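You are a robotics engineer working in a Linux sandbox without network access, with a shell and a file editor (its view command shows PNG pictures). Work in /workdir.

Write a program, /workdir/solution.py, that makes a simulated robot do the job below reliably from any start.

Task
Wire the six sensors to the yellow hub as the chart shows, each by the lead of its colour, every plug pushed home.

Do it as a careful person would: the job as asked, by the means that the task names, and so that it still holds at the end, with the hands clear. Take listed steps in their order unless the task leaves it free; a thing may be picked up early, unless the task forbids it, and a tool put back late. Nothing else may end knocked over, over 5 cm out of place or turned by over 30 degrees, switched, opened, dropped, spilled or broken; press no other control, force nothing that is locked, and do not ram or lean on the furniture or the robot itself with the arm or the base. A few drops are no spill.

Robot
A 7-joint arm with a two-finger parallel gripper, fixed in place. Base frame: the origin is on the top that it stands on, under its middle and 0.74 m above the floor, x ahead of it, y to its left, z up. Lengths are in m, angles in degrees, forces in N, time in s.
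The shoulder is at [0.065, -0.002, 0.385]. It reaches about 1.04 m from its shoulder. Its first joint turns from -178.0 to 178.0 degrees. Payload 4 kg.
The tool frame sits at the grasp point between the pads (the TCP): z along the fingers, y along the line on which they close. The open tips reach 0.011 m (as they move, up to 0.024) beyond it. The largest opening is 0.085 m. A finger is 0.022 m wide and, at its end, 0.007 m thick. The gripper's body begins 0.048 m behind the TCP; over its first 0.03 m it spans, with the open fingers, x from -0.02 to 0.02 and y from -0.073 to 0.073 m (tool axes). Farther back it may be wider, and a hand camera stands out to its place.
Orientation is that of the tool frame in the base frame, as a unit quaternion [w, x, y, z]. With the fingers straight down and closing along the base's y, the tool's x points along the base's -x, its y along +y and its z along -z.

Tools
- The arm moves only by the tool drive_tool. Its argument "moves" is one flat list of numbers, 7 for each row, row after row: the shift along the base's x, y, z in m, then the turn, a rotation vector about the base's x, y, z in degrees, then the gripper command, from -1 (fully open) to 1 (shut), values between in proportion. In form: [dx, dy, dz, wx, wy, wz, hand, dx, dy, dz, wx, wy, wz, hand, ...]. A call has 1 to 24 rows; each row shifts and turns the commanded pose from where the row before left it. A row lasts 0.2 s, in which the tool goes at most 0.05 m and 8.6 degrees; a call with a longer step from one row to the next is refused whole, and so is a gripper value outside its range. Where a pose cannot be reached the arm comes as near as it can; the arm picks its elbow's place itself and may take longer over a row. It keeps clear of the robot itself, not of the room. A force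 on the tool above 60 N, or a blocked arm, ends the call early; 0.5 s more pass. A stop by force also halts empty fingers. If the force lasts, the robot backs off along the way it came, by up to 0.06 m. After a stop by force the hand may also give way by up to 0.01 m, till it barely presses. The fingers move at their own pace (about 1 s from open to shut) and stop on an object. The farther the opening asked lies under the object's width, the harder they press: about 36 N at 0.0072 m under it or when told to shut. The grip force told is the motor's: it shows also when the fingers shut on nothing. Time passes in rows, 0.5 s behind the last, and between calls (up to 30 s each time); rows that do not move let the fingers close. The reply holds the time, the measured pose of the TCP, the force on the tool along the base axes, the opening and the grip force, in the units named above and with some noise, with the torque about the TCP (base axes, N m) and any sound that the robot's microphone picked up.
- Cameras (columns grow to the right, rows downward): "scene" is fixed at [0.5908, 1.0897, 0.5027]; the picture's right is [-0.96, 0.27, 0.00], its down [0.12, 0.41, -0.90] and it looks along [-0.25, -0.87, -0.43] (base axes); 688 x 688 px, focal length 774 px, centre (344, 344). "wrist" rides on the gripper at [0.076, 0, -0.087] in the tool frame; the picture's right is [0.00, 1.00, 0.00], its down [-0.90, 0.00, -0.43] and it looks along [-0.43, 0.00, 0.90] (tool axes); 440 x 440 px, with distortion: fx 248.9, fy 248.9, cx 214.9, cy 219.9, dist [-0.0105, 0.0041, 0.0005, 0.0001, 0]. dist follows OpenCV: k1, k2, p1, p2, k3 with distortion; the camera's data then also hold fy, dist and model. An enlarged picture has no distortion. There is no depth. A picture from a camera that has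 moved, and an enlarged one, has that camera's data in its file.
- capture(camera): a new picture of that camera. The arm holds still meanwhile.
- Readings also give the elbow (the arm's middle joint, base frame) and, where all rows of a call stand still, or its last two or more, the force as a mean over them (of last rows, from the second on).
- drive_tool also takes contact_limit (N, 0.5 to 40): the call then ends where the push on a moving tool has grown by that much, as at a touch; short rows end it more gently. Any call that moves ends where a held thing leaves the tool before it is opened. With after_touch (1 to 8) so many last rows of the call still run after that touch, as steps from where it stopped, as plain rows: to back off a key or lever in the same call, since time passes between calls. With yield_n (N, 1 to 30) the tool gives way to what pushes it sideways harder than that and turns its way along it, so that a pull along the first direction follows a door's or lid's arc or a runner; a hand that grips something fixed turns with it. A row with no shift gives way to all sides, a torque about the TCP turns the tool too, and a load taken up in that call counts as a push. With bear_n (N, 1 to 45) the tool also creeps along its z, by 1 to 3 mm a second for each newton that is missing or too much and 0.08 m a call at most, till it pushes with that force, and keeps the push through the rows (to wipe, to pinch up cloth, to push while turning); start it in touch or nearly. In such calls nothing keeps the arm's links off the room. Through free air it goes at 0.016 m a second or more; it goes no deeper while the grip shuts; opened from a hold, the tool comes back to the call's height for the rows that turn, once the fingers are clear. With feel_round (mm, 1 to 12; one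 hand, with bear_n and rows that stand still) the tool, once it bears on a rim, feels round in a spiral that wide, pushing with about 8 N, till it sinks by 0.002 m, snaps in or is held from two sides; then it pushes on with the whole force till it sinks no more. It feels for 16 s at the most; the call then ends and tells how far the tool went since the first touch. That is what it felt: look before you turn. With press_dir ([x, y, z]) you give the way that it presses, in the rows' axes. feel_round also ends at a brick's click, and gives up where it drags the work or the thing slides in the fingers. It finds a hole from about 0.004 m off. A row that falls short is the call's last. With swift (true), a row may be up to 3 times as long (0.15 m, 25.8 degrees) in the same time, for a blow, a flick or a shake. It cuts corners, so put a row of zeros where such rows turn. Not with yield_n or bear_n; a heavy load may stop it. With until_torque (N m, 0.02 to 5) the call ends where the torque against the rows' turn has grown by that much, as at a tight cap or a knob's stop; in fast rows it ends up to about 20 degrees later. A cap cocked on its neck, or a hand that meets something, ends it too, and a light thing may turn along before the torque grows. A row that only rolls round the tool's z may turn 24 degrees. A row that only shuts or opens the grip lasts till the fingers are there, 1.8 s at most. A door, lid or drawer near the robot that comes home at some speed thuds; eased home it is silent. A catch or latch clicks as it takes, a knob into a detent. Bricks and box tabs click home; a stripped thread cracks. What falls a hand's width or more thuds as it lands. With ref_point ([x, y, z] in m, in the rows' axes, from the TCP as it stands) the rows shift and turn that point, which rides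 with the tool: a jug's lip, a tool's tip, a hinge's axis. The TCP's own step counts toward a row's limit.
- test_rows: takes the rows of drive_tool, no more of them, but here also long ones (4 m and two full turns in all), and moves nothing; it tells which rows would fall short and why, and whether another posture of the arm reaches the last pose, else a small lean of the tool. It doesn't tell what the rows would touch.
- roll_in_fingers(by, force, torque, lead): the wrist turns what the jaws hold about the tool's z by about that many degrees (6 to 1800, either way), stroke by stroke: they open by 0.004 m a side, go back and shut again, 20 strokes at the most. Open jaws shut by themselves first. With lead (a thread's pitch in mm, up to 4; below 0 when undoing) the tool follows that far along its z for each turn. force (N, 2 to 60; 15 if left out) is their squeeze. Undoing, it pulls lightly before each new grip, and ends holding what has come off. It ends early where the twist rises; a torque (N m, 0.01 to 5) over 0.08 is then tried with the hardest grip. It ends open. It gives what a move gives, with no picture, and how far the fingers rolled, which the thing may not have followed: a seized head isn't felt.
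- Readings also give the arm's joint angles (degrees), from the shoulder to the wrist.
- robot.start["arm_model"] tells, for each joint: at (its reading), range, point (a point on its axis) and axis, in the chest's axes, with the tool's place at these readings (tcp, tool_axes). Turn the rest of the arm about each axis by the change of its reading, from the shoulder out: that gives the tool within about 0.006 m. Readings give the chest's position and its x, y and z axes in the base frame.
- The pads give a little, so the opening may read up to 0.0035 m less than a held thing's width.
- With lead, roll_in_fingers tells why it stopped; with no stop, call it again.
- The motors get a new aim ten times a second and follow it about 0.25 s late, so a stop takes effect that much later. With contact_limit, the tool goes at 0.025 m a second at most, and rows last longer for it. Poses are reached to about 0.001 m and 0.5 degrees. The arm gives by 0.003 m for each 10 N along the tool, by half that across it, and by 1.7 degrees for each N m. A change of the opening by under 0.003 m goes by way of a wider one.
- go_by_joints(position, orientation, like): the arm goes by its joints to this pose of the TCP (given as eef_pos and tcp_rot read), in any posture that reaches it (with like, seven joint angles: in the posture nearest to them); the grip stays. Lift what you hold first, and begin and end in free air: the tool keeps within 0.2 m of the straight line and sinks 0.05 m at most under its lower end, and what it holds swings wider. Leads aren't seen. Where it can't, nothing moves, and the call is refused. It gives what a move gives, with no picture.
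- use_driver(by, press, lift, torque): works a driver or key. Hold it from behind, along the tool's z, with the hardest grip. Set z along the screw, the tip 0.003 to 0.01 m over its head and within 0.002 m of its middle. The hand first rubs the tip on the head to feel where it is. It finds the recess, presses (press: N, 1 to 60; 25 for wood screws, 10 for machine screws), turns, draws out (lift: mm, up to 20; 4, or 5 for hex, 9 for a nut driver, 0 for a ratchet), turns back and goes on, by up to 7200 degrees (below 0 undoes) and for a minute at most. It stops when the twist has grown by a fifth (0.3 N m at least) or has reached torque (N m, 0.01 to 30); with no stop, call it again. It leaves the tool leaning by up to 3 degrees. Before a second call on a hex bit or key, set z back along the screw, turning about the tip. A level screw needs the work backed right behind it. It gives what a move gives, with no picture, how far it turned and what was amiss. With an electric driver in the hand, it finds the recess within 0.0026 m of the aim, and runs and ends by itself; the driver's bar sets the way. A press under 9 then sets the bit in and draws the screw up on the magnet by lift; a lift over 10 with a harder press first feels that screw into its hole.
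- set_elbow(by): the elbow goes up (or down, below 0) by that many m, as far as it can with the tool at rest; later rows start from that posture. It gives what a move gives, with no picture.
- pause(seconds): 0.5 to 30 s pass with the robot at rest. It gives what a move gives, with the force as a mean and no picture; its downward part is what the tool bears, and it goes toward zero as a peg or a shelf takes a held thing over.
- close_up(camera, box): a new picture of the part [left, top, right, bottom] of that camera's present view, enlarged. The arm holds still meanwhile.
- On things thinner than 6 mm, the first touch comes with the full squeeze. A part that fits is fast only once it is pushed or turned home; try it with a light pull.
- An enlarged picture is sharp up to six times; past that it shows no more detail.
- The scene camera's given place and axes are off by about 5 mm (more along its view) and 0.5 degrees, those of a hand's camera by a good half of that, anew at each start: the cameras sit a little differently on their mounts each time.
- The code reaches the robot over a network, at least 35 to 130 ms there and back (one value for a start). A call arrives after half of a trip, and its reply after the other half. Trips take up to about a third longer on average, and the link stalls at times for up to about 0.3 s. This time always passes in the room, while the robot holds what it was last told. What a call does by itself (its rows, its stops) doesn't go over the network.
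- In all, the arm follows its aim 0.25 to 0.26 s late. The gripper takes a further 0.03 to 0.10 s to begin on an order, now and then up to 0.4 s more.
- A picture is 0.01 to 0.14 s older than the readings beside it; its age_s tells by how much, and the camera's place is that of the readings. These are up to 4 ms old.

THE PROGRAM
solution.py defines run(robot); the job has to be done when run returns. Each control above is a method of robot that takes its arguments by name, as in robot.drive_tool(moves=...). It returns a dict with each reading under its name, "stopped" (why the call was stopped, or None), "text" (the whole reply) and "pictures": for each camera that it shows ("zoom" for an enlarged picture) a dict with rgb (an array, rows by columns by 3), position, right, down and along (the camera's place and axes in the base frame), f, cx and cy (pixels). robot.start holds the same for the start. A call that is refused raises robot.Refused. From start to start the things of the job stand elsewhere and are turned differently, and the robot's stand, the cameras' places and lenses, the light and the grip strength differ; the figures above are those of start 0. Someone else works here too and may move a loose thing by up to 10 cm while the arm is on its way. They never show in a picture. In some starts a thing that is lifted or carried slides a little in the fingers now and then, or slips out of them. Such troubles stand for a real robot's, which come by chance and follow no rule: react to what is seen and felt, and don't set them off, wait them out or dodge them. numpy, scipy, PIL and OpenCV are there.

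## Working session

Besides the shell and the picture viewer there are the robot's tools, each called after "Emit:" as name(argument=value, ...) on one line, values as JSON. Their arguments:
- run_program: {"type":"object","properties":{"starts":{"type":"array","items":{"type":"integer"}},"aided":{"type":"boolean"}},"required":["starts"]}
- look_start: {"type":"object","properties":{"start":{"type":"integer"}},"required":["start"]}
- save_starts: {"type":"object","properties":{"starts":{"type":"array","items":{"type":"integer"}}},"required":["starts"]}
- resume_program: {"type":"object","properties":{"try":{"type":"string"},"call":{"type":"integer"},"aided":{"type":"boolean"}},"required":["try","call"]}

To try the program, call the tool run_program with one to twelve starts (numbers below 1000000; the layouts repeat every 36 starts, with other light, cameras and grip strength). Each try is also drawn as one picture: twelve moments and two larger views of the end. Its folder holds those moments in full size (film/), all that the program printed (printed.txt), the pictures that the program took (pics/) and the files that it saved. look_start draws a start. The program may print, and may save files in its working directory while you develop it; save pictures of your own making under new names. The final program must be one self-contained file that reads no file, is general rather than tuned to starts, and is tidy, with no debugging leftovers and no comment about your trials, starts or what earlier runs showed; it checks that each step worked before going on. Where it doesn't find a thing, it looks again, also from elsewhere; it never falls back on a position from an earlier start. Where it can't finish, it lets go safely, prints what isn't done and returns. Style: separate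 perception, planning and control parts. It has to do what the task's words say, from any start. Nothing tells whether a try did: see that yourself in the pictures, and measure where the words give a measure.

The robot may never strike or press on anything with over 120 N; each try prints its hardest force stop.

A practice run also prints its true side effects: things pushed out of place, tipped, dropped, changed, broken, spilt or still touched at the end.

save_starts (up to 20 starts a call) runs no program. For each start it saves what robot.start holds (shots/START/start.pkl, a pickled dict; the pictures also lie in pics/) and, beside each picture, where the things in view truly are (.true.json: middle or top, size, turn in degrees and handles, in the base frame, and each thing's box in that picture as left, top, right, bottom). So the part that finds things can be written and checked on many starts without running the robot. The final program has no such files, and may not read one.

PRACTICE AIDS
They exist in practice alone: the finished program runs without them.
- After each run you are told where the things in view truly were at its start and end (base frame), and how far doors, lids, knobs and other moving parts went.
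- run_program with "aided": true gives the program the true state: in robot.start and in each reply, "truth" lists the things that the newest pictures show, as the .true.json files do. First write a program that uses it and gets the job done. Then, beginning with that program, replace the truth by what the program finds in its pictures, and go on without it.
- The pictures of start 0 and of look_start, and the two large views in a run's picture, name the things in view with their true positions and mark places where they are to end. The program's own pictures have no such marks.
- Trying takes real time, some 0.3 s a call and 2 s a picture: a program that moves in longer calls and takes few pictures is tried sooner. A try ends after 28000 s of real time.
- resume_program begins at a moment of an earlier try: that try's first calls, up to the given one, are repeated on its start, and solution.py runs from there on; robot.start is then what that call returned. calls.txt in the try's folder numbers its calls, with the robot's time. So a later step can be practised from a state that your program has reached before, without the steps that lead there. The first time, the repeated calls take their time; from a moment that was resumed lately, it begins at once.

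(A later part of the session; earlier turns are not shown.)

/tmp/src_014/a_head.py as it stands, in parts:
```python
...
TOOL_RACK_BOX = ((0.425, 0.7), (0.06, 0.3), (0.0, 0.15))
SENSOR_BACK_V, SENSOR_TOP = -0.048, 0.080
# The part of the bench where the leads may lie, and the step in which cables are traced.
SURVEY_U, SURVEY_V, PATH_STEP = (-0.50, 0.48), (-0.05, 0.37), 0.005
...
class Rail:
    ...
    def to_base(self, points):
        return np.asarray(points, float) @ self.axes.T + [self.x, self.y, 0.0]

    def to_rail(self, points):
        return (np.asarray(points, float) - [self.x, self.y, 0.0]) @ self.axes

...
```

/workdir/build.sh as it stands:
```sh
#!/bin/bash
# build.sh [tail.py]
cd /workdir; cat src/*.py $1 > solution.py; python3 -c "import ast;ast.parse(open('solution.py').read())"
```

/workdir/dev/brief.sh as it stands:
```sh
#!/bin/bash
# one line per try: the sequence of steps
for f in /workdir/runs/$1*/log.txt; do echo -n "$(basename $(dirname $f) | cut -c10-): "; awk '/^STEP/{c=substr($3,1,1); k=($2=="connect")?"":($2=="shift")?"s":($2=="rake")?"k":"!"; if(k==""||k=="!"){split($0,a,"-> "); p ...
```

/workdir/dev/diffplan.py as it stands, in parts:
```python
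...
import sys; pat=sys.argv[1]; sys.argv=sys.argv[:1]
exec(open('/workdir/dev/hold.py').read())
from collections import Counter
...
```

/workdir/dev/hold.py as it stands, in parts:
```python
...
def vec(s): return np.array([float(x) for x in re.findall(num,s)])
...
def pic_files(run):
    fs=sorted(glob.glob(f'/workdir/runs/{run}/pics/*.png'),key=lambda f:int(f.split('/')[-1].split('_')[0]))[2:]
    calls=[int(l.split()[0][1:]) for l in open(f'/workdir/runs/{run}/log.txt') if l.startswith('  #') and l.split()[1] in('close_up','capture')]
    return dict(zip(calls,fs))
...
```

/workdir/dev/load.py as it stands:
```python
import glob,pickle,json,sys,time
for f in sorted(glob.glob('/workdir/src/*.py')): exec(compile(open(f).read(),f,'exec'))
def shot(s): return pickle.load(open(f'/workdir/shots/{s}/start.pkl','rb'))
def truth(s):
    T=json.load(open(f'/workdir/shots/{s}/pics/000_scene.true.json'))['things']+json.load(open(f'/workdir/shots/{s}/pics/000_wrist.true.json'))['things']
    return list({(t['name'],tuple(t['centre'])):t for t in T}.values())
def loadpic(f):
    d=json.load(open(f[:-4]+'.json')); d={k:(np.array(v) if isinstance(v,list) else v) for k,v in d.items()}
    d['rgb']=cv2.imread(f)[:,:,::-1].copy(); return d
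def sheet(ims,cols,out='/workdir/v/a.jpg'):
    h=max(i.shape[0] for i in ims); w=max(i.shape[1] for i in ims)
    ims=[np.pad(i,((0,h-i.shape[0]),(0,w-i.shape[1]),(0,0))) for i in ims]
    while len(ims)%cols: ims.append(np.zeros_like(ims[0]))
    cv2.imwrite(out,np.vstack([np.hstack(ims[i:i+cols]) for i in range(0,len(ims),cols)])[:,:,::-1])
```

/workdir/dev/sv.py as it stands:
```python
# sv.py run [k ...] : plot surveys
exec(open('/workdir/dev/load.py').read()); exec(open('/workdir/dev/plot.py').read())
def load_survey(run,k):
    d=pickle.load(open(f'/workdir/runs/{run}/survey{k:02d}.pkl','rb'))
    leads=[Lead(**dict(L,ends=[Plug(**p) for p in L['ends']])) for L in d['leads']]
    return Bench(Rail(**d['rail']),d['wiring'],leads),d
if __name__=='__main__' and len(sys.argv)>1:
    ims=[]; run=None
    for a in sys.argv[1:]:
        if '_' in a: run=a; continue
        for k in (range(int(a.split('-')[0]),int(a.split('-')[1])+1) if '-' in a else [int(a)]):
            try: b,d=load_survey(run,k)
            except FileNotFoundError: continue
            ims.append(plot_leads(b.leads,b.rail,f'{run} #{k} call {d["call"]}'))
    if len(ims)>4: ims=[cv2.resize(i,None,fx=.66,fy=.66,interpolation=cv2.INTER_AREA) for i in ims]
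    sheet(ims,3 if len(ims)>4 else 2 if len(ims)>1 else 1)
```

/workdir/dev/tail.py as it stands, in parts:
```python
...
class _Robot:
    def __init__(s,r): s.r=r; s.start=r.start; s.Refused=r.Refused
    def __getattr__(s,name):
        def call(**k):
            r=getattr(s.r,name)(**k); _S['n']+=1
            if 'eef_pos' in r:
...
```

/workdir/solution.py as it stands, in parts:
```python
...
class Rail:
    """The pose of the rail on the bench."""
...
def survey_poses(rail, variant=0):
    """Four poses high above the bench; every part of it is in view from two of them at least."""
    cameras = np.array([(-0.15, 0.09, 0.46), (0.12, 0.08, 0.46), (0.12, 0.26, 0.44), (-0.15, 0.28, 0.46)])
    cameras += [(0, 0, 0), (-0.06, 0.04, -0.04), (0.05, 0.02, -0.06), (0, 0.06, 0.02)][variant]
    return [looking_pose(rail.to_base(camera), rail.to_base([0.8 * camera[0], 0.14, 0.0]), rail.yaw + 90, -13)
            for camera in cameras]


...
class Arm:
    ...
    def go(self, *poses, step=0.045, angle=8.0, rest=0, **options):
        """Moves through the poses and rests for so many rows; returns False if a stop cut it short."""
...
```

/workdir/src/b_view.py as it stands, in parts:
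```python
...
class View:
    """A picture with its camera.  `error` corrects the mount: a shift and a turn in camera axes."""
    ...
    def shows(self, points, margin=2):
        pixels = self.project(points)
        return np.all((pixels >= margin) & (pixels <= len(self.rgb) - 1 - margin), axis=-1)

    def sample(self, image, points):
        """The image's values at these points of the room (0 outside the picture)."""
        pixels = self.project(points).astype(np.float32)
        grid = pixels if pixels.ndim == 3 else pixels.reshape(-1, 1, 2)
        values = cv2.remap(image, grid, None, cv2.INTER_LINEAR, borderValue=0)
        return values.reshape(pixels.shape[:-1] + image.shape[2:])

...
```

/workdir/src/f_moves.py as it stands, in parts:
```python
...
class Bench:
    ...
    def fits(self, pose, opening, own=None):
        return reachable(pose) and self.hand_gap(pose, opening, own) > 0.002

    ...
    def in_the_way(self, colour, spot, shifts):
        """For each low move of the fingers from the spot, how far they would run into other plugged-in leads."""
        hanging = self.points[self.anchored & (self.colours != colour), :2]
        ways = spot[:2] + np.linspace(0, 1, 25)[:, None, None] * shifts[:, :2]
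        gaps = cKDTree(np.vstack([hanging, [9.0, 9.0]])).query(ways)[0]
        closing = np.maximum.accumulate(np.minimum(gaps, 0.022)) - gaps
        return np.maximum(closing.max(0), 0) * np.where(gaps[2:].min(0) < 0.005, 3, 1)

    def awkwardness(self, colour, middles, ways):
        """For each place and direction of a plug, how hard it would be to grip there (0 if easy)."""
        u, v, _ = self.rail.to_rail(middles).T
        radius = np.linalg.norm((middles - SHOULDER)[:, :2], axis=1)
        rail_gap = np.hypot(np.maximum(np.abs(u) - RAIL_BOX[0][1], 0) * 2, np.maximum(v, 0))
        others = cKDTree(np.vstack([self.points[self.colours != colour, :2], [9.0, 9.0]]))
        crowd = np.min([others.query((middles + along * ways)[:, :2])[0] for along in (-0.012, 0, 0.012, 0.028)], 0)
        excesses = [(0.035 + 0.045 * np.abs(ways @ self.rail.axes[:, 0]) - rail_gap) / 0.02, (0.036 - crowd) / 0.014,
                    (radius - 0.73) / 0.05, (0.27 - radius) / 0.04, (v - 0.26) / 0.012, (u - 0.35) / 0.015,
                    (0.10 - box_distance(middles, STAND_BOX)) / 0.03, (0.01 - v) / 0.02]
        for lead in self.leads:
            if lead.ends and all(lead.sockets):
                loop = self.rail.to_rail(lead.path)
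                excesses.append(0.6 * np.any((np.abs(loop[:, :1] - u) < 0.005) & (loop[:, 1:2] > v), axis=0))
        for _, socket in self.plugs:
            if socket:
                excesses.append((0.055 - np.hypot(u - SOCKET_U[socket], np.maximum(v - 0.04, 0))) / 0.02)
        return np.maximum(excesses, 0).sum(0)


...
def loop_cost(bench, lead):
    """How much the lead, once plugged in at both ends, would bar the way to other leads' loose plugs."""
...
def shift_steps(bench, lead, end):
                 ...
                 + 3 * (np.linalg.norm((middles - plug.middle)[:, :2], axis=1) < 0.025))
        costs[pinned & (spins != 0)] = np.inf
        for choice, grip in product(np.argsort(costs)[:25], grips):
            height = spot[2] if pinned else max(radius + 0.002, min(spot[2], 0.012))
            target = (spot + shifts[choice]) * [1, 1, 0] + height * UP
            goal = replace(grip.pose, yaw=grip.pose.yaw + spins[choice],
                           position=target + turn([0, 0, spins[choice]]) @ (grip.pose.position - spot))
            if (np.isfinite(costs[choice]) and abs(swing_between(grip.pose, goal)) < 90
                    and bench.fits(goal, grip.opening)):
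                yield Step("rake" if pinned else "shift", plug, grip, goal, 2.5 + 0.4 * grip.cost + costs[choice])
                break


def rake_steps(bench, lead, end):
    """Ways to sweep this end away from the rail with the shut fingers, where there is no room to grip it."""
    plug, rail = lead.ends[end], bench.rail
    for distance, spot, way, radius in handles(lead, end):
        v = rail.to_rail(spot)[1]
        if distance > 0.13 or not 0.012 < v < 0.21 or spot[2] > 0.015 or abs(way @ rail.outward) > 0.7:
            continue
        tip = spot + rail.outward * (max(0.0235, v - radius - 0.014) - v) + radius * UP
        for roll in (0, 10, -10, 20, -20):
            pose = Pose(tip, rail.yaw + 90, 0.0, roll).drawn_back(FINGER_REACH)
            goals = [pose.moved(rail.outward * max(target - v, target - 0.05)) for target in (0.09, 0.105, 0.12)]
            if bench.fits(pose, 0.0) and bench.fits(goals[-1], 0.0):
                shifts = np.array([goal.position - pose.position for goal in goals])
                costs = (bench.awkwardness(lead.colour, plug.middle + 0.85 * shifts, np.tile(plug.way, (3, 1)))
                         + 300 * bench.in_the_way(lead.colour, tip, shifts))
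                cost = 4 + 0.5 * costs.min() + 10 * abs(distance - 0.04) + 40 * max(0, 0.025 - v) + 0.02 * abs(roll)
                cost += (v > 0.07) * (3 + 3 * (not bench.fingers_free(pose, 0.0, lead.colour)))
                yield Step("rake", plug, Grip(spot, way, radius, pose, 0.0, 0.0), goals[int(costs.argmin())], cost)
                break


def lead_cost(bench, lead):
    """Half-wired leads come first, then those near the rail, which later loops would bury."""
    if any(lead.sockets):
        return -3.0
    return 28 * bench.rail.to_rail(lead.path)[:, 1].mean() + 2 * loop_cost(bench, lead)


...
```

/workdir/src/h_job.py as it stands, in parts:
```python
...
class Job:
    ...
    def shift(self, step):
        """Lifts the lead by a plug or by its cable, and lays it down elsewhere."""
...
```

```bash
cd /workdir; cat > /tmp/top.py <<'E'
import sys; A=sys.argv[1:]; sys.argv=sys.argv[:1]
exec(open('/workdir/dev/hold.py').read())
ims=[]
for a in A:
    run,k=a.split(':'); b,d=load_survey(run,int(k)); files=pic_files(run)
    calls=[c for c in sorted(files) if c<=d['call']][-12:]
    u,v=np.meshgrid(np.arange(-0.5,0.5,0.001),np.arange(0.45,-0.05,-0.001)); g=b.rail.to_base(np.stack([u,v,0*u],-1))
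    out=np.zeros(u.shape+(3,),np.uint8)
    for c in calls[6:]:
        V=View(loadpic(files[c]),d['err']); m=V.shows(g); im=V.sample(V.rgb,g); m&=(im.sum(-1)>out.sum(-1)*1.3)
        out[m]=im[m]
    for t in range(250,400,25): cv2.line(out,(0,450-t),(25,450-t),(255,255,255)); cv2.putText(out,str(t),(28,454-t),0,0.4,(255,255,255))
    cv2.putText(out,a,(100,14),0,0.5,(255,255,255)); ims.append(out)
sheet(ims,2)
E
cp /tmp/top.py dev/top.py; python3 dev/top.py 016_start48621:13 016_start48621:14 016_start48621:15 016_start828881:1
```

```text
(no output)
```

View /workdir/v/a.jpg

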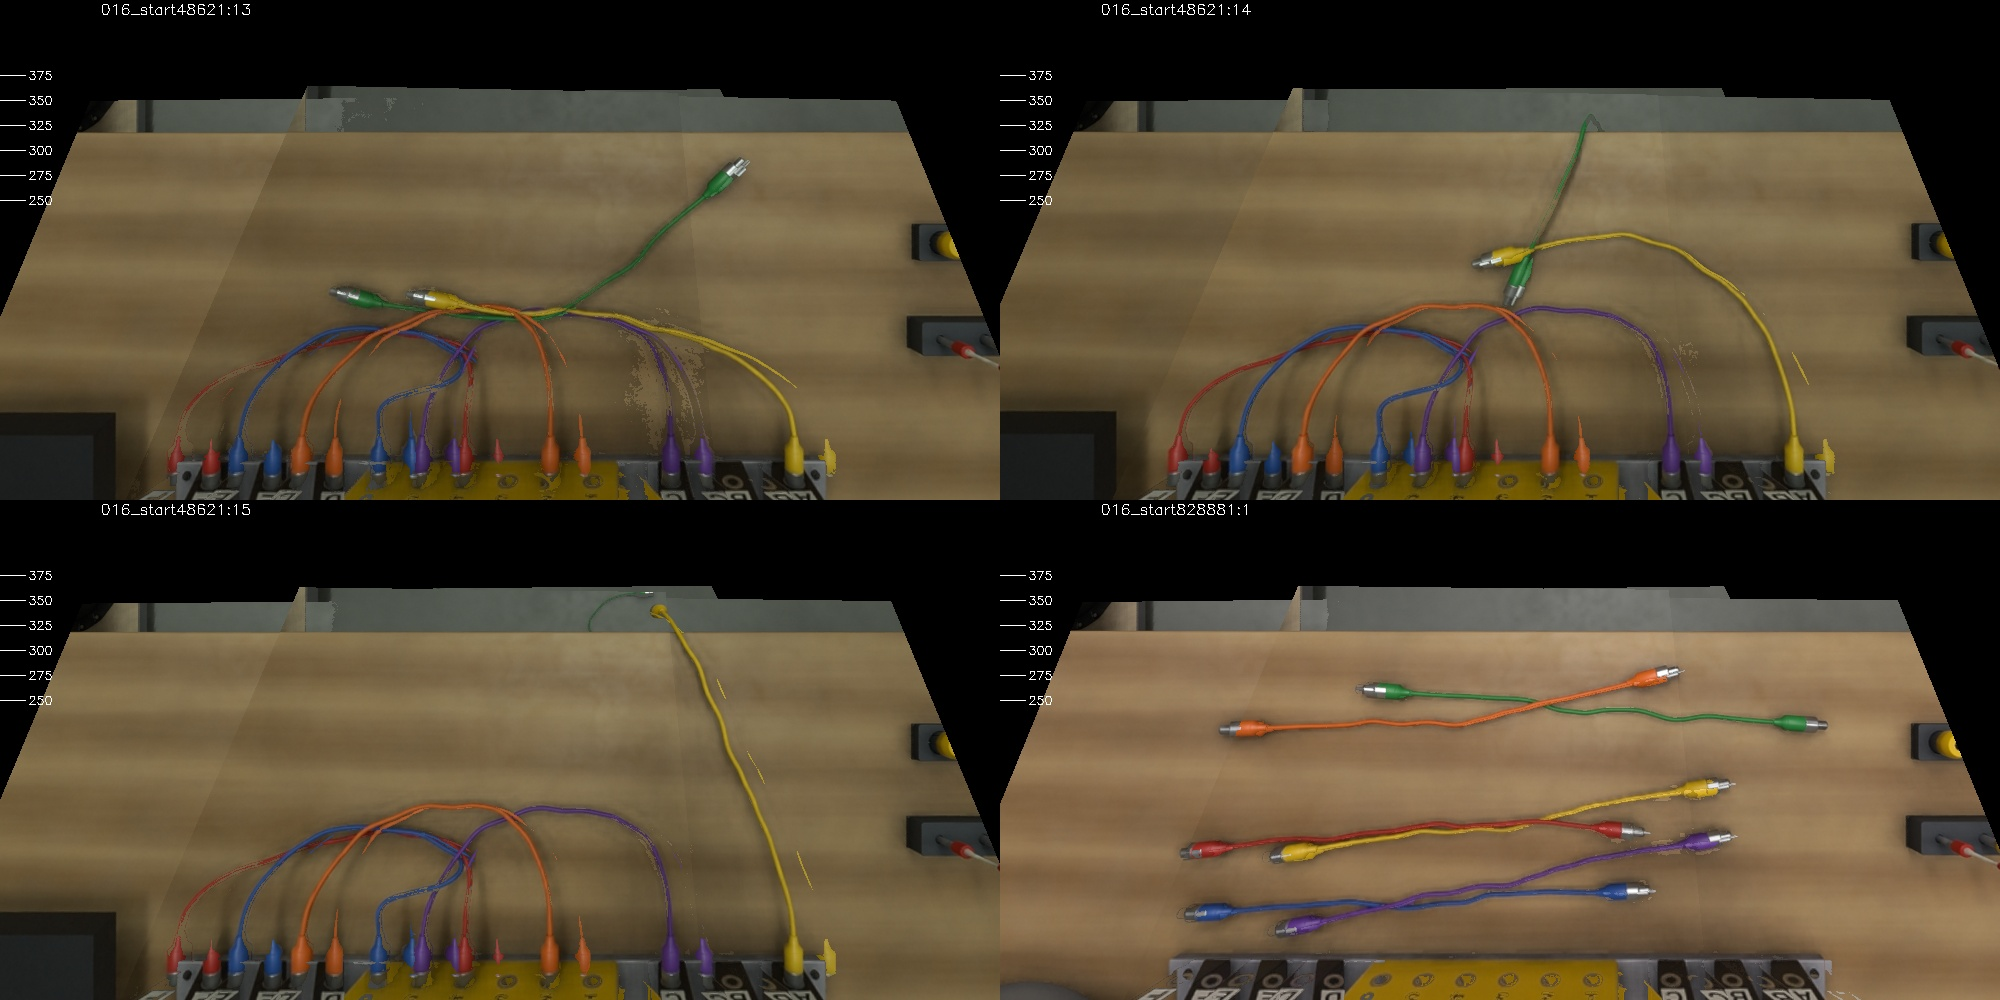

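```bash
cd /workdir; grep -E "^(STEP|SURVEY)" runs/016_start315733/log.txt | sed -n 21,30p | cut -c1-200; python3 dev/sv.py 016_start315733 11-14
```

```text
SURVEY 11 call 424 undone 4 C:-0.7 5:-0.7 D:-0.4 2:-0.8 E:-1.7 6:-1.5 F:-0.8 4:-0.4
STEP connect green plug(129.1,180.3,7.5) grip (129.1,180.3,24.6) y156.6 p0.0 r0.0 rad7.5 o27 -> B (218.8,24.4,62.1) y90.0 p0.0 r-4.0 cost 7.3
SURVEY 12 call 462 undone 3 B:-1.1 C:-0.4 5:-0.5 D:-0.2 2:-0.6 E:-1.5 6:-1.3 F:-0.2 4:-0.5
STEP shift green plug(-90.1,214.1,7.9) grip (18.3,177.3,24.9) y-18.8 p0.0 r6.0 rad2.5 o17 ->  (178.3,177.2,26.9) y-18.8 p0.0 r6.0 cost 1.8
SURVEY 13 call 494 undone 3 B:-1.1 C:-0.6 5:-0.8 D:-0.5 2:-0.8 E:-1.7 6:-1.5 F:-0.7 4:-0.5
STEP connect green plug(51.3,212.7,7.5) grip (51.3,212.7,24.6) y20.8 p0.0 r0.0 rad7.5 o27 -> 1 (95.0,24.4,62.1) y90.0 p0.0 r0.0 cost -2.0
SURVEY 14 call 536 undone 2 B:-1.1 1:-1.0 C:-0.4 5:-0.7 D:-0.3 2:-0.5 E:-1.6 6:-1.5 F:-0.3 4:-0.5
STEP shift yellow plug(97.0,137.6,7.5) grip (150.1,193.4,32.9) y51.5 p0.0 r-6.0 rad2.5 o17 ->  (111.8,194.1,28.9) y-8.5 p0.0 r-6.0 cost 10.2
SURVEY 15 call 566 undone 2 B:-1.3 1:-1.2 C:-0.8 5:-0.8 D:-0.5 2:-0.7 E:-1.9 6:-1.6 F:-0.4 4:-0.7
STEP shift yellow plug(91.5,126.6,7.5) grip (99.7,182.4,29.1) y64.5 p0.0 r6.0 rad2.5 o17 ->  (110.4,250.3,28.9) y4.5 p0.0 r6.0 cost 11.2
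```

View /workdir/v/a.jpg

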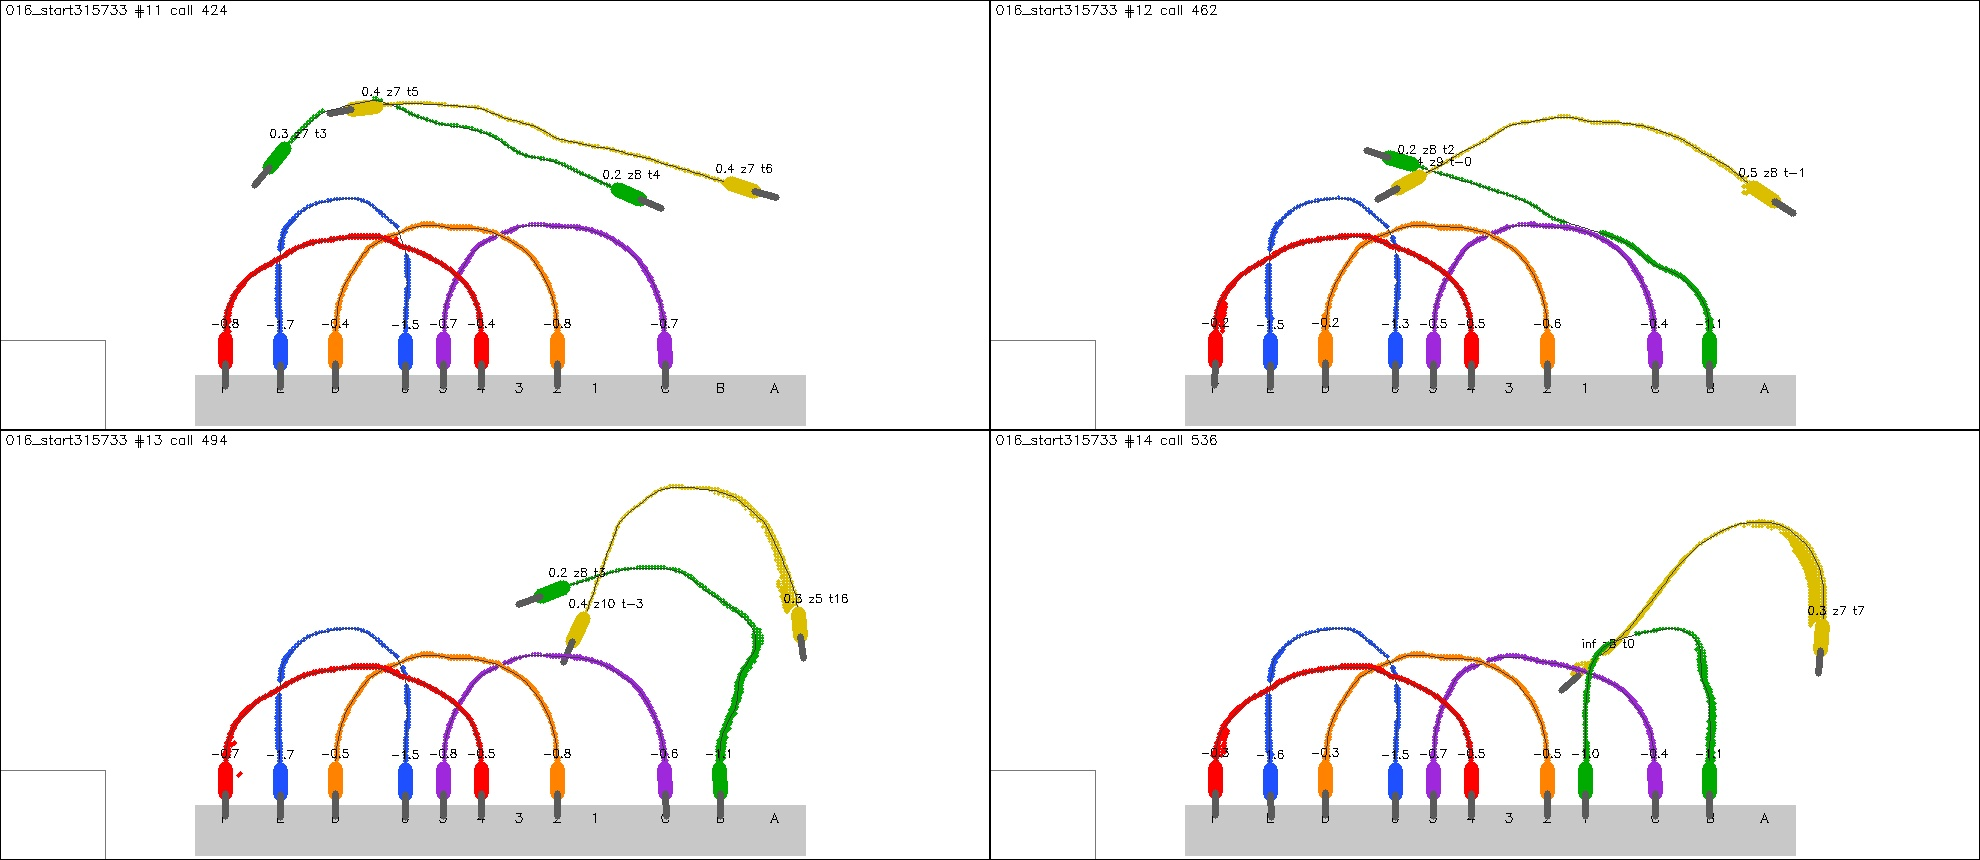

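```bash
cd /workdir; cat > dev/push.py <<'E'
import sys; pat=sys.argv[1]; sys.argv=sys.argv[:1]
exec(open('/workdir/dev/hold.py').read())
rows=[]
for f in sorted(glob.glob(f'/workdir/runs/{pat}*/log.txt')):
    run=f.split('/')[3]; steps={}; k=0
    for l in open(f):
        if l.startswith('SURVEY'): k=int(l.split()[1])
        if l.startswith('STEP'): steps[k]=l.strip()
    for j,s in steps.items():
        kind,col=s.split()[1:3]
        if kind=='reseat': continue
        try: b,d=load_survey(run,j); b2,_=load_survey(run,j+1)
        except FileNotFoundError: continue
        P=[vec(x)/1000 for x in re.findall(r'\(([^)]*)\)',s)]
        spot,goal=b.rail.to_base(P[1])*[1,1,0],b.rail.to_base(P[2])*[1,1,0]; shift=goal-spot; out=b.rail.outward
        lead=[L for L in b.leads if L.colour==col][0]
        near=lead.path[np.linalg.norm(lead.path-spot,axis=1)<0.12,:2]; shares=np.linspace(0,1,9)
        swept=np.vstack([near,spot[:2]])+shares[:,None,None]*shift[:2]
        for o,o2 in zip(b.leads,b2.leads):
            if not o.ends or any(o.sockets) or not o2.ends or any(o2.sockets): continue
            touching=cKDTree(o.path[:,:2]).query(swept)[0].min(1)<0.012
            push=shift*(1-shares[touching].min(initial=1.0))
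            V=lambda p:b.rail.to_rail(p.middle)[1]
            pred=max(V(p)+max(0,push@out,(push@p.way)*(p.way@out)) for p in o.ends); v0=max(map(V,o.ends)); v1=max(map(V,o2.ends))
            rows.append((run,j,kind,col,o.colour,v0*1000,pred*1000,v1*1000,all(p.seen for p in o.ends+o2.ends)))
print(len(rows))
for r in rows:
    if (r[7]>r[5]+15 and r[7]>240) or (r[2]!='connect' and r[6]>r[5]+5 and r[6]>285): print(*r[:5],'v0 %.0f pred %.0f got %.0f'%r[5:8],r[8],'OWN' if r[3]==r[4] else '')
E
python3 dev/push.py '01[1-6]'
```

```text
3015
011_start0 21 shift red red v0 185 pred 256 got 252 True OWN
011_start0 22 shift blue red v0 252 pred 318 got 252 True 
011_start0 23 shift blue red v0 252 pred 291 got 253 True 
012_start15 7 shift red orange v0 301 pred 310 got 301 True 
012_start5 2 shift blue orange v0 280 pred 300 got 280 True 
012_start5 2 shift blue red v0 163 pred 301 got 163 True 
013_start17 3 shift purple green v0 258 pred 335 got 258 True 
013_start17 3 shift purple orange v0 271 pred 301 got 271 True 
013_start21 9 shift red green v0 283 pred 291 got 284 True 
014_start0 13 shift blue red v0 161 pred 315 got 157 True 
014_start0 30 shift blue orange v0 241 pred 260 got 265 True 
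014_start25 6 shift purple green v0 267 pred 311 got 267 True 
014_start25 15 shift yellow yellow v0 178 pred 247 got 249 True OWN
015_start6053 2 shift blue orange v0 280 pred 299 got 280 True 
015_start6053 2 shift blue red v0 163 pred 301 got 164 True 
016_start315733 9 rake red yellow v0 169 pred 259 got 267 True 
016_start437343 10 shift yellow orange v0 293 pred 335 got 294 True 
016_start48621 13 rake yellow green v0 266 pred 334 got 543 False 
016_start749208 11 rake orange green v0 223 pred 293 got 222 True 
016_start749208 13 shift green green v0 218 pred 316 got 226 True OWN
```

```bash
cd /workdir; python3 - <<'E'
def sub(f,a,b):
    s=open(f).read(); assert s.count(a)==1,(f,a,s.count(a))
    open(f,'w').write(s.replace(a,b))
sub('src/a_head.py','''SENSOR_BACK_V, SENSOR_TOP = -0.048, 0.080
''','''SENSOR_BACK_V, SENSOR_TOP, BENCH_EDGE_V = -0.048, 0.080, 0.318
''')
sub('src/f_moves.py','''    def awkwardness(self''','''    def pushes_to_edge(self, lead, spot, shift):
        """Whether moving the lead from this spot could carry a lead that no socket holds to the bench's edge."""
        shares, outward = np.linspace(0, 1, 9), self.rail.outward
        moved = np.vstack([spot, lead.path[np.linalg.norm(lead.path - spot, axis=1) < 0.12]])
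        swept = (moved + shares[:, None, None] * shift)[..., :2]
        for other in self.leads:
            if other.ends and not any(other.sockets):
                touching = cKDTree(other.path[:, :2]).query(swept)[0].min(1) < 0.012
                push = shift * (1 - shares[touching].min(initial=1.0))
                for plug in other.ends:
                    gain = max(push @ outward, (push @ plug.way) * (plug.way @ outward))
                    if gain > max(BENCH_EDGE_V - 0.025 - self.rail.to_rail(plug.middle)[1], 0.005):
                        return True
        return False

    def awkwardness(self''')
sub('src/f_moves.py','''                    and bench.fits(goal, grip.opening)):
''','''                    and bench.fits(goal, grip.opening) and not bench.pushes_to_edge(lead, spot, shifts[choice])):
''')
sub('src/f_moves.py','''                         + 300 * bench.in_the_way(lead.colour, tip, shifts))
''','''                         + 300 * bench.in_the_way(lead.colour, tip, shifts)
                         + [12 * bench.pushes_to_edge(lead, spot, shift) for shift in shifts])
''')
sub('src/f_moves.py','''    """Half-wired leads come first, then those near the rail, which later loops would bury."""
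    if any(lead.sockets):
        return -3.0
    return 28 * bench.rail.to_rail(lead.path)[:, 1].mean() + 2 * loop_cost(bench, lead)
''','''    """First a lead that could fall off the bench, then half-wired ones, then those that later loops would bury."""
    if any(lead.sockets):
        return -3.0
    if max(bench.rail.to_rail(plug.middle)[1] for plug in lead.ends) > BENCH_EDGE_V - 0.008:
        return -20.0
    return 28 * bench.rail.to_rail(lead.path)[:, 1].mean() + 2 * loop_cost(bench, lead)
''')
E
python3 dev/tidy.py; cat dev/t_plan.py; python3 dev/t_plan.py 016_start48621:12,13,14,15 013_start17:3 014_start25:6 016_start437343:10 012_start5:2
```

```text
unused top: ['run']
import sys; args=sys.argv[1:]; sys.argv=sys.argv[:1]
exec(open('/workdir/dev/sv.py').read())
for a in args:
    run,ks=a.split(':')
    for k in ks.split(','):
        b,d=load_survey(run,int(k)); t=time.time(); S=plan_steps(b,set(),[]); seen=set(); print(run,k,f'{time.time()-t:.1f}s')
        for x in S:
            key=(x.kind,x.plug.colour,tuple(x.plug.tip))
            if key not in seen and len(seen)<3: seen.add(key); print('   ',say(x,b.rail))
016_start48621 12 0.1s
    connect yellow plug(185, 218) spot(185, 218, 8) y179 p0 r0 z24.6 o27 -> A y90 r0 cost 6.9
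    connect green plug(210, 280) spot(210, 280, 8) y27 p-8 r0 z25.9 o27 -> B y-90 r0 cost 9.0
    connect yellow plug(-178, 200) spot(-178, 200, 8) y-32 p15 r0 z26.6 o22 -> 3 y90 r0 cost 10.3
016_start48621 13 0.5s
    connect green plug(215, 266) spot(215, 266, 8) y43 p-8 r0 z25.9 o27 -> B y-90 r0 cost 7.4
    shift yellow plug(-55, 152) spot(172, 122, 17) y-13 p0 r-6 z33.6 o17 -> (249, 59) y-13 r-6 cost 8.2
    rake yellow plug(-55, 152) spot(12, 139, 10) y-4 p0 r0 z28.0 o0 -> (50, 153) y-4 r0 cost 9.9
016_start48621 14 0.5s
    shift green plug(22, 179) spot(43, 220, 14) y60 p0 r0 z31.2 o17 -> (-87, 220) y30 r0 cost -16.5
    shift yellow plug(9, 196) spot(67, 210, 2) y9 p0 r0 z24.0 o17 -> (189, 166) y-21 r0 cost 1.1
    shift green plug(138, 543) spot(63, 262, 16) y-114 p0 r0 z33.3 o17 -> (-88, 207) y-114 r0 cost 2.3
016_start48621 15 0.1s
    shift yellow plug(137, 382) spot(181, 310, 8) y-57 p0 r6 z25.4 o17 -> (208, 150) y-27 r6 cost 0.6
013_start17 3 1.5s
    connect purple plug(10, 52) spot(10, 52, 10) y46 p8 r0 z30.5 o27 -> 5 y90 r0 cost -1.7
    connect blue plug(-278, 42) spot(-278, 42, 8) y3 p0 r-13 z27.2 o27 -> E y90 r4 cost 6.5
    connect blue plug(115, 62) spot(115, 62, 8) y3 p0 r-7 z26.2 o27 -> 6 y-90 r0 cost 11.8
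014_start25 6 3.5s
    rake purple plug(262, 139) spot(174, 147, 2) y171 p8 r0 z27.8 o0 -> (94, 79) y171 r0 cost 3.6
    shift purple plug(262, 139) spot(31, 137, 18) y-158 p0 r0 z34.9 o17 -> (-63, 103) y-158 r0 cost 4.5
    connect red plug(-265, 196) spot(-265, 196, 7) y-9 p0 r0 z24.6 o27 -> F y90 r0 cost 9.7
016_start437343 10 1.0s
    shift yellow plug(-33, 228) spot(106, 168, 10) y-21 p0 r0 z26.9 o17 -> (236, 168) y-21 r0 cost 0.4
    connect orange plug(12, 293) spot(12, 293, 8) y70 p0 r-13 z27.2 o27 -> 2 y-90 r0 cost 7.0
    connect orange plug(-314, 195) spot(-314, 195, 8) y-8 p8 r0 z25.9 o27 -> D y90 r0 cost 8.7
012_start5 2 2.4s
    shift blue plug(62, 37) spot(-14, 71, 2) y147 p0 r0 z24.0 o17 -> (-113, 154) y87 r0 cost 1.9
    rake blue plug(62, 37) spot(28, 50, 2) y90 p0 r0 z29.0 o0 -> (28, 104) y90 r0 cost 2.0
    shift red plug(-211, 129) spot(-211, 129, 8) y4 p0 r-7 z26.2 o22 -> (-242, 157) y4 r-7 cost 19.9
```

```bash
cd /workdir; python3 - <<'E'
def sub(f,a,b):
    s=open(f).read(); assert s.count(a)==1,(f,a,s.count(a))
    open(f,'w').write(s.replace(a,b))
sub('src/f_moves.py','''    if max(bench.rail.to_rail(plug.middle)[1] for plug in lead.ends) > BENCH_EDGE_V - 0.008:
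        return -20.0
''','''    if any(bench.overhangs(lead, plug) for plug in lead.ends):
        return -20.0
''')
sub('src/f_moves.py','''    def pushes_to_edge(self''','''    def overhangs(self, lead, plug):
        """Whether the lead is seen to run to the bench's edge, and this plug of it lies on the edge or beyond."""
        return (self.rail.to_rail(lead.cable)[:, 1].max(initial=0.0) > BENCH_EDGE_V - 0.035
                and self.rail.to_rail(plug.middle)[1] > BENCH_EDGE_V - 0.008)

    def pushes_to_edge(self''')
E
python3 dev/tidy.py; ./build.sh dev/tail.py; awk '/^SURVEY 13 /,/^SURVEY 14 /' runs/016_start48621/log.txt | grep -vE "close|captu" | cut -c1-160; sed -n 505,510p runs/016_start48621/calls.txt
```

```text
unused top: ['run']
SURVEY 13 call 496 undone 3 A:0.0 C:-0.9 5:-0.7 D:-0.2 2:-0.7 E:-1.3 6:-1.2 F:-0.8 4:-0.4
STEP rake yellow plug(-55.1,152.1,9.0) grip (42.0,139.8,28.0) y8.8 p0.0 r0.0 rad2.5 o0 ->  (118.6,204.0,28.0) y8.8 p0.0 r0.0 cost 6.1
  alt rake yellow plug(-55.1,152.1,9.0) grip (12.3,139.1,28.0) y-4.2 p0.0 r0.0 rad2.5 o0 ->  (134.9,241.9,28.0) y-4.2 p0.0 r0.0 cost 6.2
  alt shift yellow plug(-55.1,152.1,9.0) grip (171.6,120.2,33.6) y-13.4 p0.0 r6.0 rad2.5 o17 ->  (265.6,154.4,28.9) y-13.4 p0.0 r6.0 cost 6.4
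  #497 t770 drive n14  (33.8,190.5,144.1) y8.6 p0.0 r-0.1 F[-0.5 -0.6 -1.1] w23.1 j[50, 50, 24, 83, -23, 51, -10]  
  #499 t772 drive n8  (41.1,140.8,75.7) y8.6 p0.0 r-0.1 F[0.3 0.4 0.3] w23.1 j[44, 55, 21, 89, -26, 41, -2]  
  OFFSET [-0.2  1.  -0. ]
  #501 t773 drive n1  (41.3,140.8,75.6) y8.6 p0.0 r-0.1 F[ 0.1  0.2 -0. ] w0.3 j[44, 55, 21, 89, -26, 41, -2]  
  #502 t775 drive n1 {'contact_limit': 6.0} (42.4,143.9,40.5) y8.6 p0.0 r-0.1 F[ 0.1  0.1 -0.2] w0.3 j[43, 58, 19, 88, -28, 37, -1]  
  #503 t776 drive n1 {'contact_limit': 6} (40.8,141.2,42.2) y8.6 p0.0 r-0.1 F[ 0.3 -0.7 -0.1] w0.3 j[43, 58, 19, 88, -28, 37, -1]  
  #504 t777 drive n1 {'contact_limit': 6} (41.8,140.4,43.1) y8.6 p0.0 r-0.1 F[-0.4  0.5  0.1] w0.3 j[43, 58, 19, 88, -27, 37, -1]  
  #505 t779 drive n7 {'contact_limit': 4} (41.6,140.9,32.5) y9.1 p0.0 r-0.1 F[0.2 0.3 2. ] w0.3 j[43, 59, 19, 88, -28, 36, 0]  stopped in row 6: the force on th
  #506 t783 drive n17 {'bear_n': 6} (117.8,205.2,28.2) y9.1 p0.1 r-0.2 F[-2.9 -2.1  6.3] w0.3 j[42, 69, 21, 62, -25, 52, -9]  
  WITHDRAW
  #507 t785 drive n1 {'contact_limit': 6.0} (120.2,203.5,64.6) y9.1 p0.0 r-0.1 F[0.1 0.5 0.9] w0.3 j[42, 65, 22, 62, -24, 55, -9]  
  #508 t794 drive n5 {'contact_limit': 5} (119.3,204.0,255.2) y9.1 p0.0 r-0.1 F[-0.5 -0.3  1. ] w0.3 j[43, 52, 25, 54, -20, 76, -12]  
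  #509 t797 drive n12  (-144.0,46.2,353.7) y90.0 p-18.6 r-3.5 F[ 0.4  0.3 -0.7] w85.0 j[30, -1, 10, 121, -20, 51, 82]  
  #513 t800 drive n7  (113.0,38.6,352.4) y90.1 p-19.6 r2.9 F[ 0.8 -0.  -0.8] w85.0 j[16, 35, 15, 71, -29, 77, 93]  
  #517 t802 drive n5  (112.0,181.9,357.3) y89.9 p2.8 r3.4 F[ 0.8 -0.3 -0.4] w85.0 j[38, 50, 21, 38, -15, 97, 65]  
  #521 t805 drive n7  (-145.5,198.6,381.2) y89.7 p4.5 r-3.7 F[ 0.3 -0.2  0.4] w85.0 j[72, 19, 22, 88, -1, 74, 39]  
SURVEY 14 call 524 undone 3 A:-0.3 C:-1.0 5:-0.7 D:-0.5 2:-1.0 E:-1.6 6:-1.3 F:-0.6 4:-0.7
505 778.6 s drive_tool
506 782.6 s drive_tool
507 784.7 s drive_tool
508 793.8 s drive_tool
509 797.0 s drive_tool
510 797.0 s close_up
```

Emit:
resume_program(try="016_start48621", call=508)

```text
start 48621: the program ran to its end; ended at 794 s after 0 calls; force stops 0; side effects: none; picture: runs/017_start48621/film.png
truly, at the start (base frame, m): yellow lead middle [0.46, 0.374, 0.004]; yellow plug middle [0.663, 0.359, 0.008], turned 92.0 degrees; yellow plug middle [0.258, 0.399, 0.008], turned -159.0 degrees; green lead middle [0.497, 0.362, 0.004]; green plug middle [0.69, 0.427, 0.008], turned 93.0 degrees; green plug middle [0.3, 0.313, 0.008], turned 96.0 degrees; purple lead middle [0.558, 0.259, 0.003]; purple plug middle [0.76, 0.277, 0.008], turned 99.0 degrees; purple plug middle [0.356, 0.276, 0.008], turned 77.0 degrees; orange lead middle [0.346, 0.389, 0.003]; orange plug middle [0.546, 0.426, 0.008], turned 114.0 degrees; orange plug middle [0.145, 0.354, 0.008], turned 105.0 degrees; blue lead middle [0.488, 0.185, 0.003]; blue plug middle [0.692, 0.19, 0.008], turned 85.0 degrees; blue plug middle [0.283, 0.182, 0.008], turned 72.0 degrees; red lead middle [0.361, 0.213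, 0.004]
truly, at the end (base frame, m): yellow lead middle [0.65, 0.304, 0.014]; yellow plug middle [0.745, 0.156, 0.045], turned 65.0 degrees; yellow plug middle [0.47, 0.335, 0.008], turned 88.0 degrees; green lead middle [0.545, 0.447, -0.058]; green plug middle [0.551, 0.485, -0.236], turned 17.0 degrees; green plug middle [0.488, 0.312, 0.008], turned 154.0 degrees; purple lead middle [0.528, 0.248, 0.022]; purple plug middle [0.635, 0.156, 0.045], turned -26.0 degrees; purple plug middle [0.413, 0.156, 0.045], turned 97.0 degrees; orange lead middle [0.419, 0.25, 0.024]; orange plug middle [0.527, 0.156, 0.045], turned -9.0 degrees; orange plug middle [0.305, 0.156, 0.045], turned 23.0 degrees; blue lead middle [0.35, 0.235, 0.027]; blue plug middle [0.375, 0.156, 0.045], turned 180.0 degrees; blue plug middle [0.25, 0.156, 0.045], turned -176.0 degrees; red lead middle [0.333, 0.235, 0.021]
Traceback (most recent call last):
  File "solution.py", line 1908, in run
    try: _run(_Robot(robot))
         ~~~~^^^^^^^^^^^^^^^
  File "solution.py", line 1834, in run
    job = Job(Arm(robot))
              ~~~^^^^^^^
  File "solution.py", line 1451, in __init__
    self.lens = robot.start["pictures"]["wrist"]
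                ~~~~~~~~~~~~~~~~~~~~~~~^^^^^^^^^
KeyError: 'wrist'

surveys 0 calls 0 real 0
```

```bash
cd /workdir; python3 - <<'E'
s=open('dev/tail.py').read()
a="def __init__(s,r): s.r=r; s.start=r.start; s.Refused=r.Refused"
b="""def __init__(s,r):
        s.r=r; s.start=r.start; s.Refused=r.Refused
        if 'wrist' not in (r.start.get('pictures') or {}):
            s.start={**r.start,'pictures':{c:r.capture(camera=c)['pictures'][c] for c in ('scene','wrist')}}"""
if a in s: open('dev/tail.py','w').write(s.replace(a,b))
E
./build.sh dev/tail.py; grep -n "def __init__(s,r)" -A3 solution.py; grep -n "overhangs\|pushes_to_edge" src/*.py
```

```text
1852:    def __init__(s,r):
1853-        s.r=r; s.start=r.start; s.Refused=r.Refused
1854-        if 'wrist' not in (r.start.get('pictures') or {}):
1855-            s.start={**r.start,'pictures':{c:r.capture(camera=c)['pictures'][c] for c in ('scene','wrist')}}
src/f_moves.py:81:    def overhangs(self, lead, plug):
src/f_moves.py:86:    def pushes_to_edge(self, lead, spot, shift):
src/f_moves.py:417:                    and bench.fits(goal, grip.opening) and not bench.pushes_to_edge(lead, spot, shifts[choice])):
src/f_moves.py:437:                         + [12 * bench.pushes_to_edge(lead, spot, shift) for shift in shifts])
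src/f_moves.py:448:    if any(bench.overhangs(lead, plug) for plug in lead.ends):
```

Emit:
resume_program(try="016_start48621", call=508)

```text
start 48621: the program ran to its end; ended at 1002 s after 109 calls; force stops 0; side effects: none; picture: runs/018_start48621/film.png
truly, at the start (base frame, m): yellow lead middle [0.46, 0.374, 0.004]; yellow plug middle [0.663, 0.359, 0.008], turned 92.0 degrees; yellow plug middle [0.258, 0.399, 0.008], turned -159.0 degrees; green lead middle [0.497, 0.362, 0.004]; green plug middle [0.69, 0.427, 0.008], turned 93.0 degrees; green plug middle [0.3, 0.313, 0.008], turned 96.0 degrees; purple lead middle [0.558, 0.259, 0.003]; purple plug middle [0.76, 0.277, 0.008], turned 99.0 degrees; purple plug middle [0.356, 0.276, 0.008], turned 77.0 degrees; orange lead middle [0.346, 0.389, 0.003]; orange plug middle [0.546, 0.426, 0.008], turned 114.0 degrees; orange plug middle [0.145, 0.354, 0.008], turned 105.0 degrees; blue lead middle [0.488, 0.185, 0.003]; blue plug middle [0.692, 0.19, 0.008], turned 85.0 degrees; blue plug middle [0.283, 0.182, 0.008], turned 72.0 degrees; red lead middle [0.361, 0.213, 0.004]
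truly, at the end (base frame, m): yellow lead middle [0.65, 0.304, 0.014]; yellow plug middle [0.745, 0.156, 0.045], turned 65.0 degrees; yellow plug middle [0.47, 0.335, 0.008], turned 98.0 degrees; green lead middle [0.548, 0.447, -0.058]; green plug middle [0.562, 0.486, -0.236], turned 16.0 degrees; green plug middle [0.488, 0.312, 0.008], turned 154.0 degrees; purple lead middle [0.528, 0.248, 0.022]; purple plug middle [0.635, 0.156, 0.045], turned -26.0 degrees; purple plug middle [0.413, 0.156, 0.045], turned 97.0 degrees; orange lead middle [0.419, 0.25, 0.024]; orange plug middle [0.527, 0.156, 0.045], turned -9.0 degrees; orange plug middle [0.305, 0.156, 0.045], turned 23.0 degrees; blue lead middle [0.35, 0.235, 0.027]; blue plug middle [0.375, 0.156, 0.045], turned 180.0 degrees; blue plug middle [0.25, 0.156, 0.045], turned -176.0 degrees; red lead middle [0.333, 0.235, 0.021]
Stopped: the hub was not found.  Not done: all six leads.
surveys 0 calls 106 real 104
```

```bash
cd /workdir; cat > dev/mkresume.py <<'E'
# mkresume.py RUN : builds solution.py with that try's calibration (for resume_program only)
import sys,pickle,subprocess
d=pickle.load(open(f'/workdir/runs/{sys.argv[1]}/survey01.pkl','rb'))
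r={k:float(v) for k,v in d['rail'].items()}
pre=f'''

def measure_rail(arm):
    rail=Rail(**{r}); arm.camera_error=np.array({[float(x) for x in d['err']]})
    arm.go(survey_poses(rail)[0], rest=1)
    return rail
'''
open('/tmp/tail_resume.py','w').write(pre+open('/workdir/dev/tail.py').read())
subprocess.run(['/workdir/build.sh','/tmp/tail_resume.py'])
E
python3 dev/mkresume.py 016_start48621; grep -n "rail=Rail" solution.py | cut -c1-150
```

```text
1844:    rail=Rail(**{'x': 0.4695833924210292, 'y': 0.1402755702236077, 'yaw': 0.0030551895189743924}); arm.camera_error=np.array([0.00170782888875352
```

Emit:
resume_program(try="016_start48621", call=508)

```text
start 48621: the program ran to its end; ended at 1122 s after 233 calls; force stops 0; side effects: none; picture: runs/019_start48621/film.png
truly, at the start (base frame, m): yellow lead middle [0.46, 0.374, 0.004]; yellow plug middle [0.663, 0.359, 0.008], turned 92.0 degrees; yellow plug middle [0.258, 0.399, 0.008], turned -159.0 degrees; green lead middle [0.497, 0.362, 0.004]; green plug middle [0.69, 0.427, 0.008], turned 93.0 degrees; green plug middle [0.3, 0.313, 0.008], turned 96.0 degrees; purple lead middle [0.558, 0.259, 0.003]; purple plug middle [0.76, 0.277, 0.008], turned 99.0 degrees; purple plug middle [0.356, 0.276, 0.008], turned 77.0 degrees; orange lead middle [0.346, 0.389, 0.003]; orange plug middle [0.546, 0.426, 0.008], turned 114.0 degrees; orange plug middle [0.145, 0.354, 0.008], turned 105.0 degrees; blue lead middle [0.488, 0.185, 0.003]; blue plug middle [0.692, 0.19, 0.008], turned 85.0 degrees; blue plug middle [0.283, 0.182, 0.008], turned 72.0 degrees; red lead middle [0.361, 0.213, 0.004]
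truly, at the end (base frame, m): yellow lead middle [0.615, 0.242, 0.026]; yellow plug middle [0.745, 0.156, 0.045], turned 43.0 degrees; yellow plug middle [0.489, 0.156, 0.045], turned 102.0 degrees; green lead middle [0.668, 0.222, 0.04]; green plug middle [0.69, 0.156, 0.045], turned -179.0 degrees; green plug middle [0.565, 0.156, 0.045], turned -180.0 degrees; purple lead middle [0.527, 0.248, 0.02]; purple plug middle [0.635, 0.156, 0.045], turned -27.0 degrees; purple plug middle [0.413, 0.156, 0.045], turned 97.0 degrees; orange lead middle [0.419, 0.249, 0.022]; orange plug middle [0.527, 0.156, 0.045], turned -10.0 degrees; orange plug middle [0.305, 0.156, 0.045], turned 23.0 degrees; blue lead middle [0.35, 0.235, 0.027]; blue plug middle [0.375, 0.156, 0.045], turned 180.0 degrees; blue plug middle [0.25, 0.156, 0.045], turned -176.0 degrees; red lead middle [0.333, 0.235, 0.021]
All twelve plugs are home.
surveys 6 calls 231 real 274
```

```bash
cd /workdir; dev/brief.sh 019; grep -E "^STEP" runs/019_start48621/log.txt | cut -c1-170; python3 dev/sv.py 019_start48621 1-6; ./build.sh dev/tail.py
```

```text
48621:  s:g g1 y3 s:g gB
STEP shift green plug(21.8,179.0,9.0) grip (42.4,220.1,31.0) y60.2 p0.0 r0.0 rad2.5 o17 ->  (-87.6,220.1,29.0) y30.2 p0.0 r0.0 cost -16.5
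STEP connect green plug(-118.4,202.2,7.5) grip (-118.4,202.2,24.6) y49.0 p0.0 r0.0 rad7.5 o27 -> 1 (95.0,24.4,62.1) y90.0 p0.0 r0.0 cost -18.0
STEP connect yellow plug(3.3,199.2,7.5) grip (3.3,199.2,24.6) y15.3 p0.0 r0.0 rad7.5 o27 -> 3 (19.0,24.4,62.1) y90.0 p0.0 r0.0 cost -2.0
STEP shift green plug(41.7,398.6,7.5) grip (49.5,303.1,32.7) y-84.2 p0.0 r0.0 rad2.5 o17 ->  (129.4,164.6,29.0) y-24.2 p0.0 r0.0 cost 1.1
STEP connect green plug(80.9,268.3,7.5) grip (80.9,268.3,24.6) y-14.8 p0.0 r0.0 rad7.5 o27 -> B (220.0,24.4,62.1) y90.0 p0.0 r0.0 cost -3.0
```

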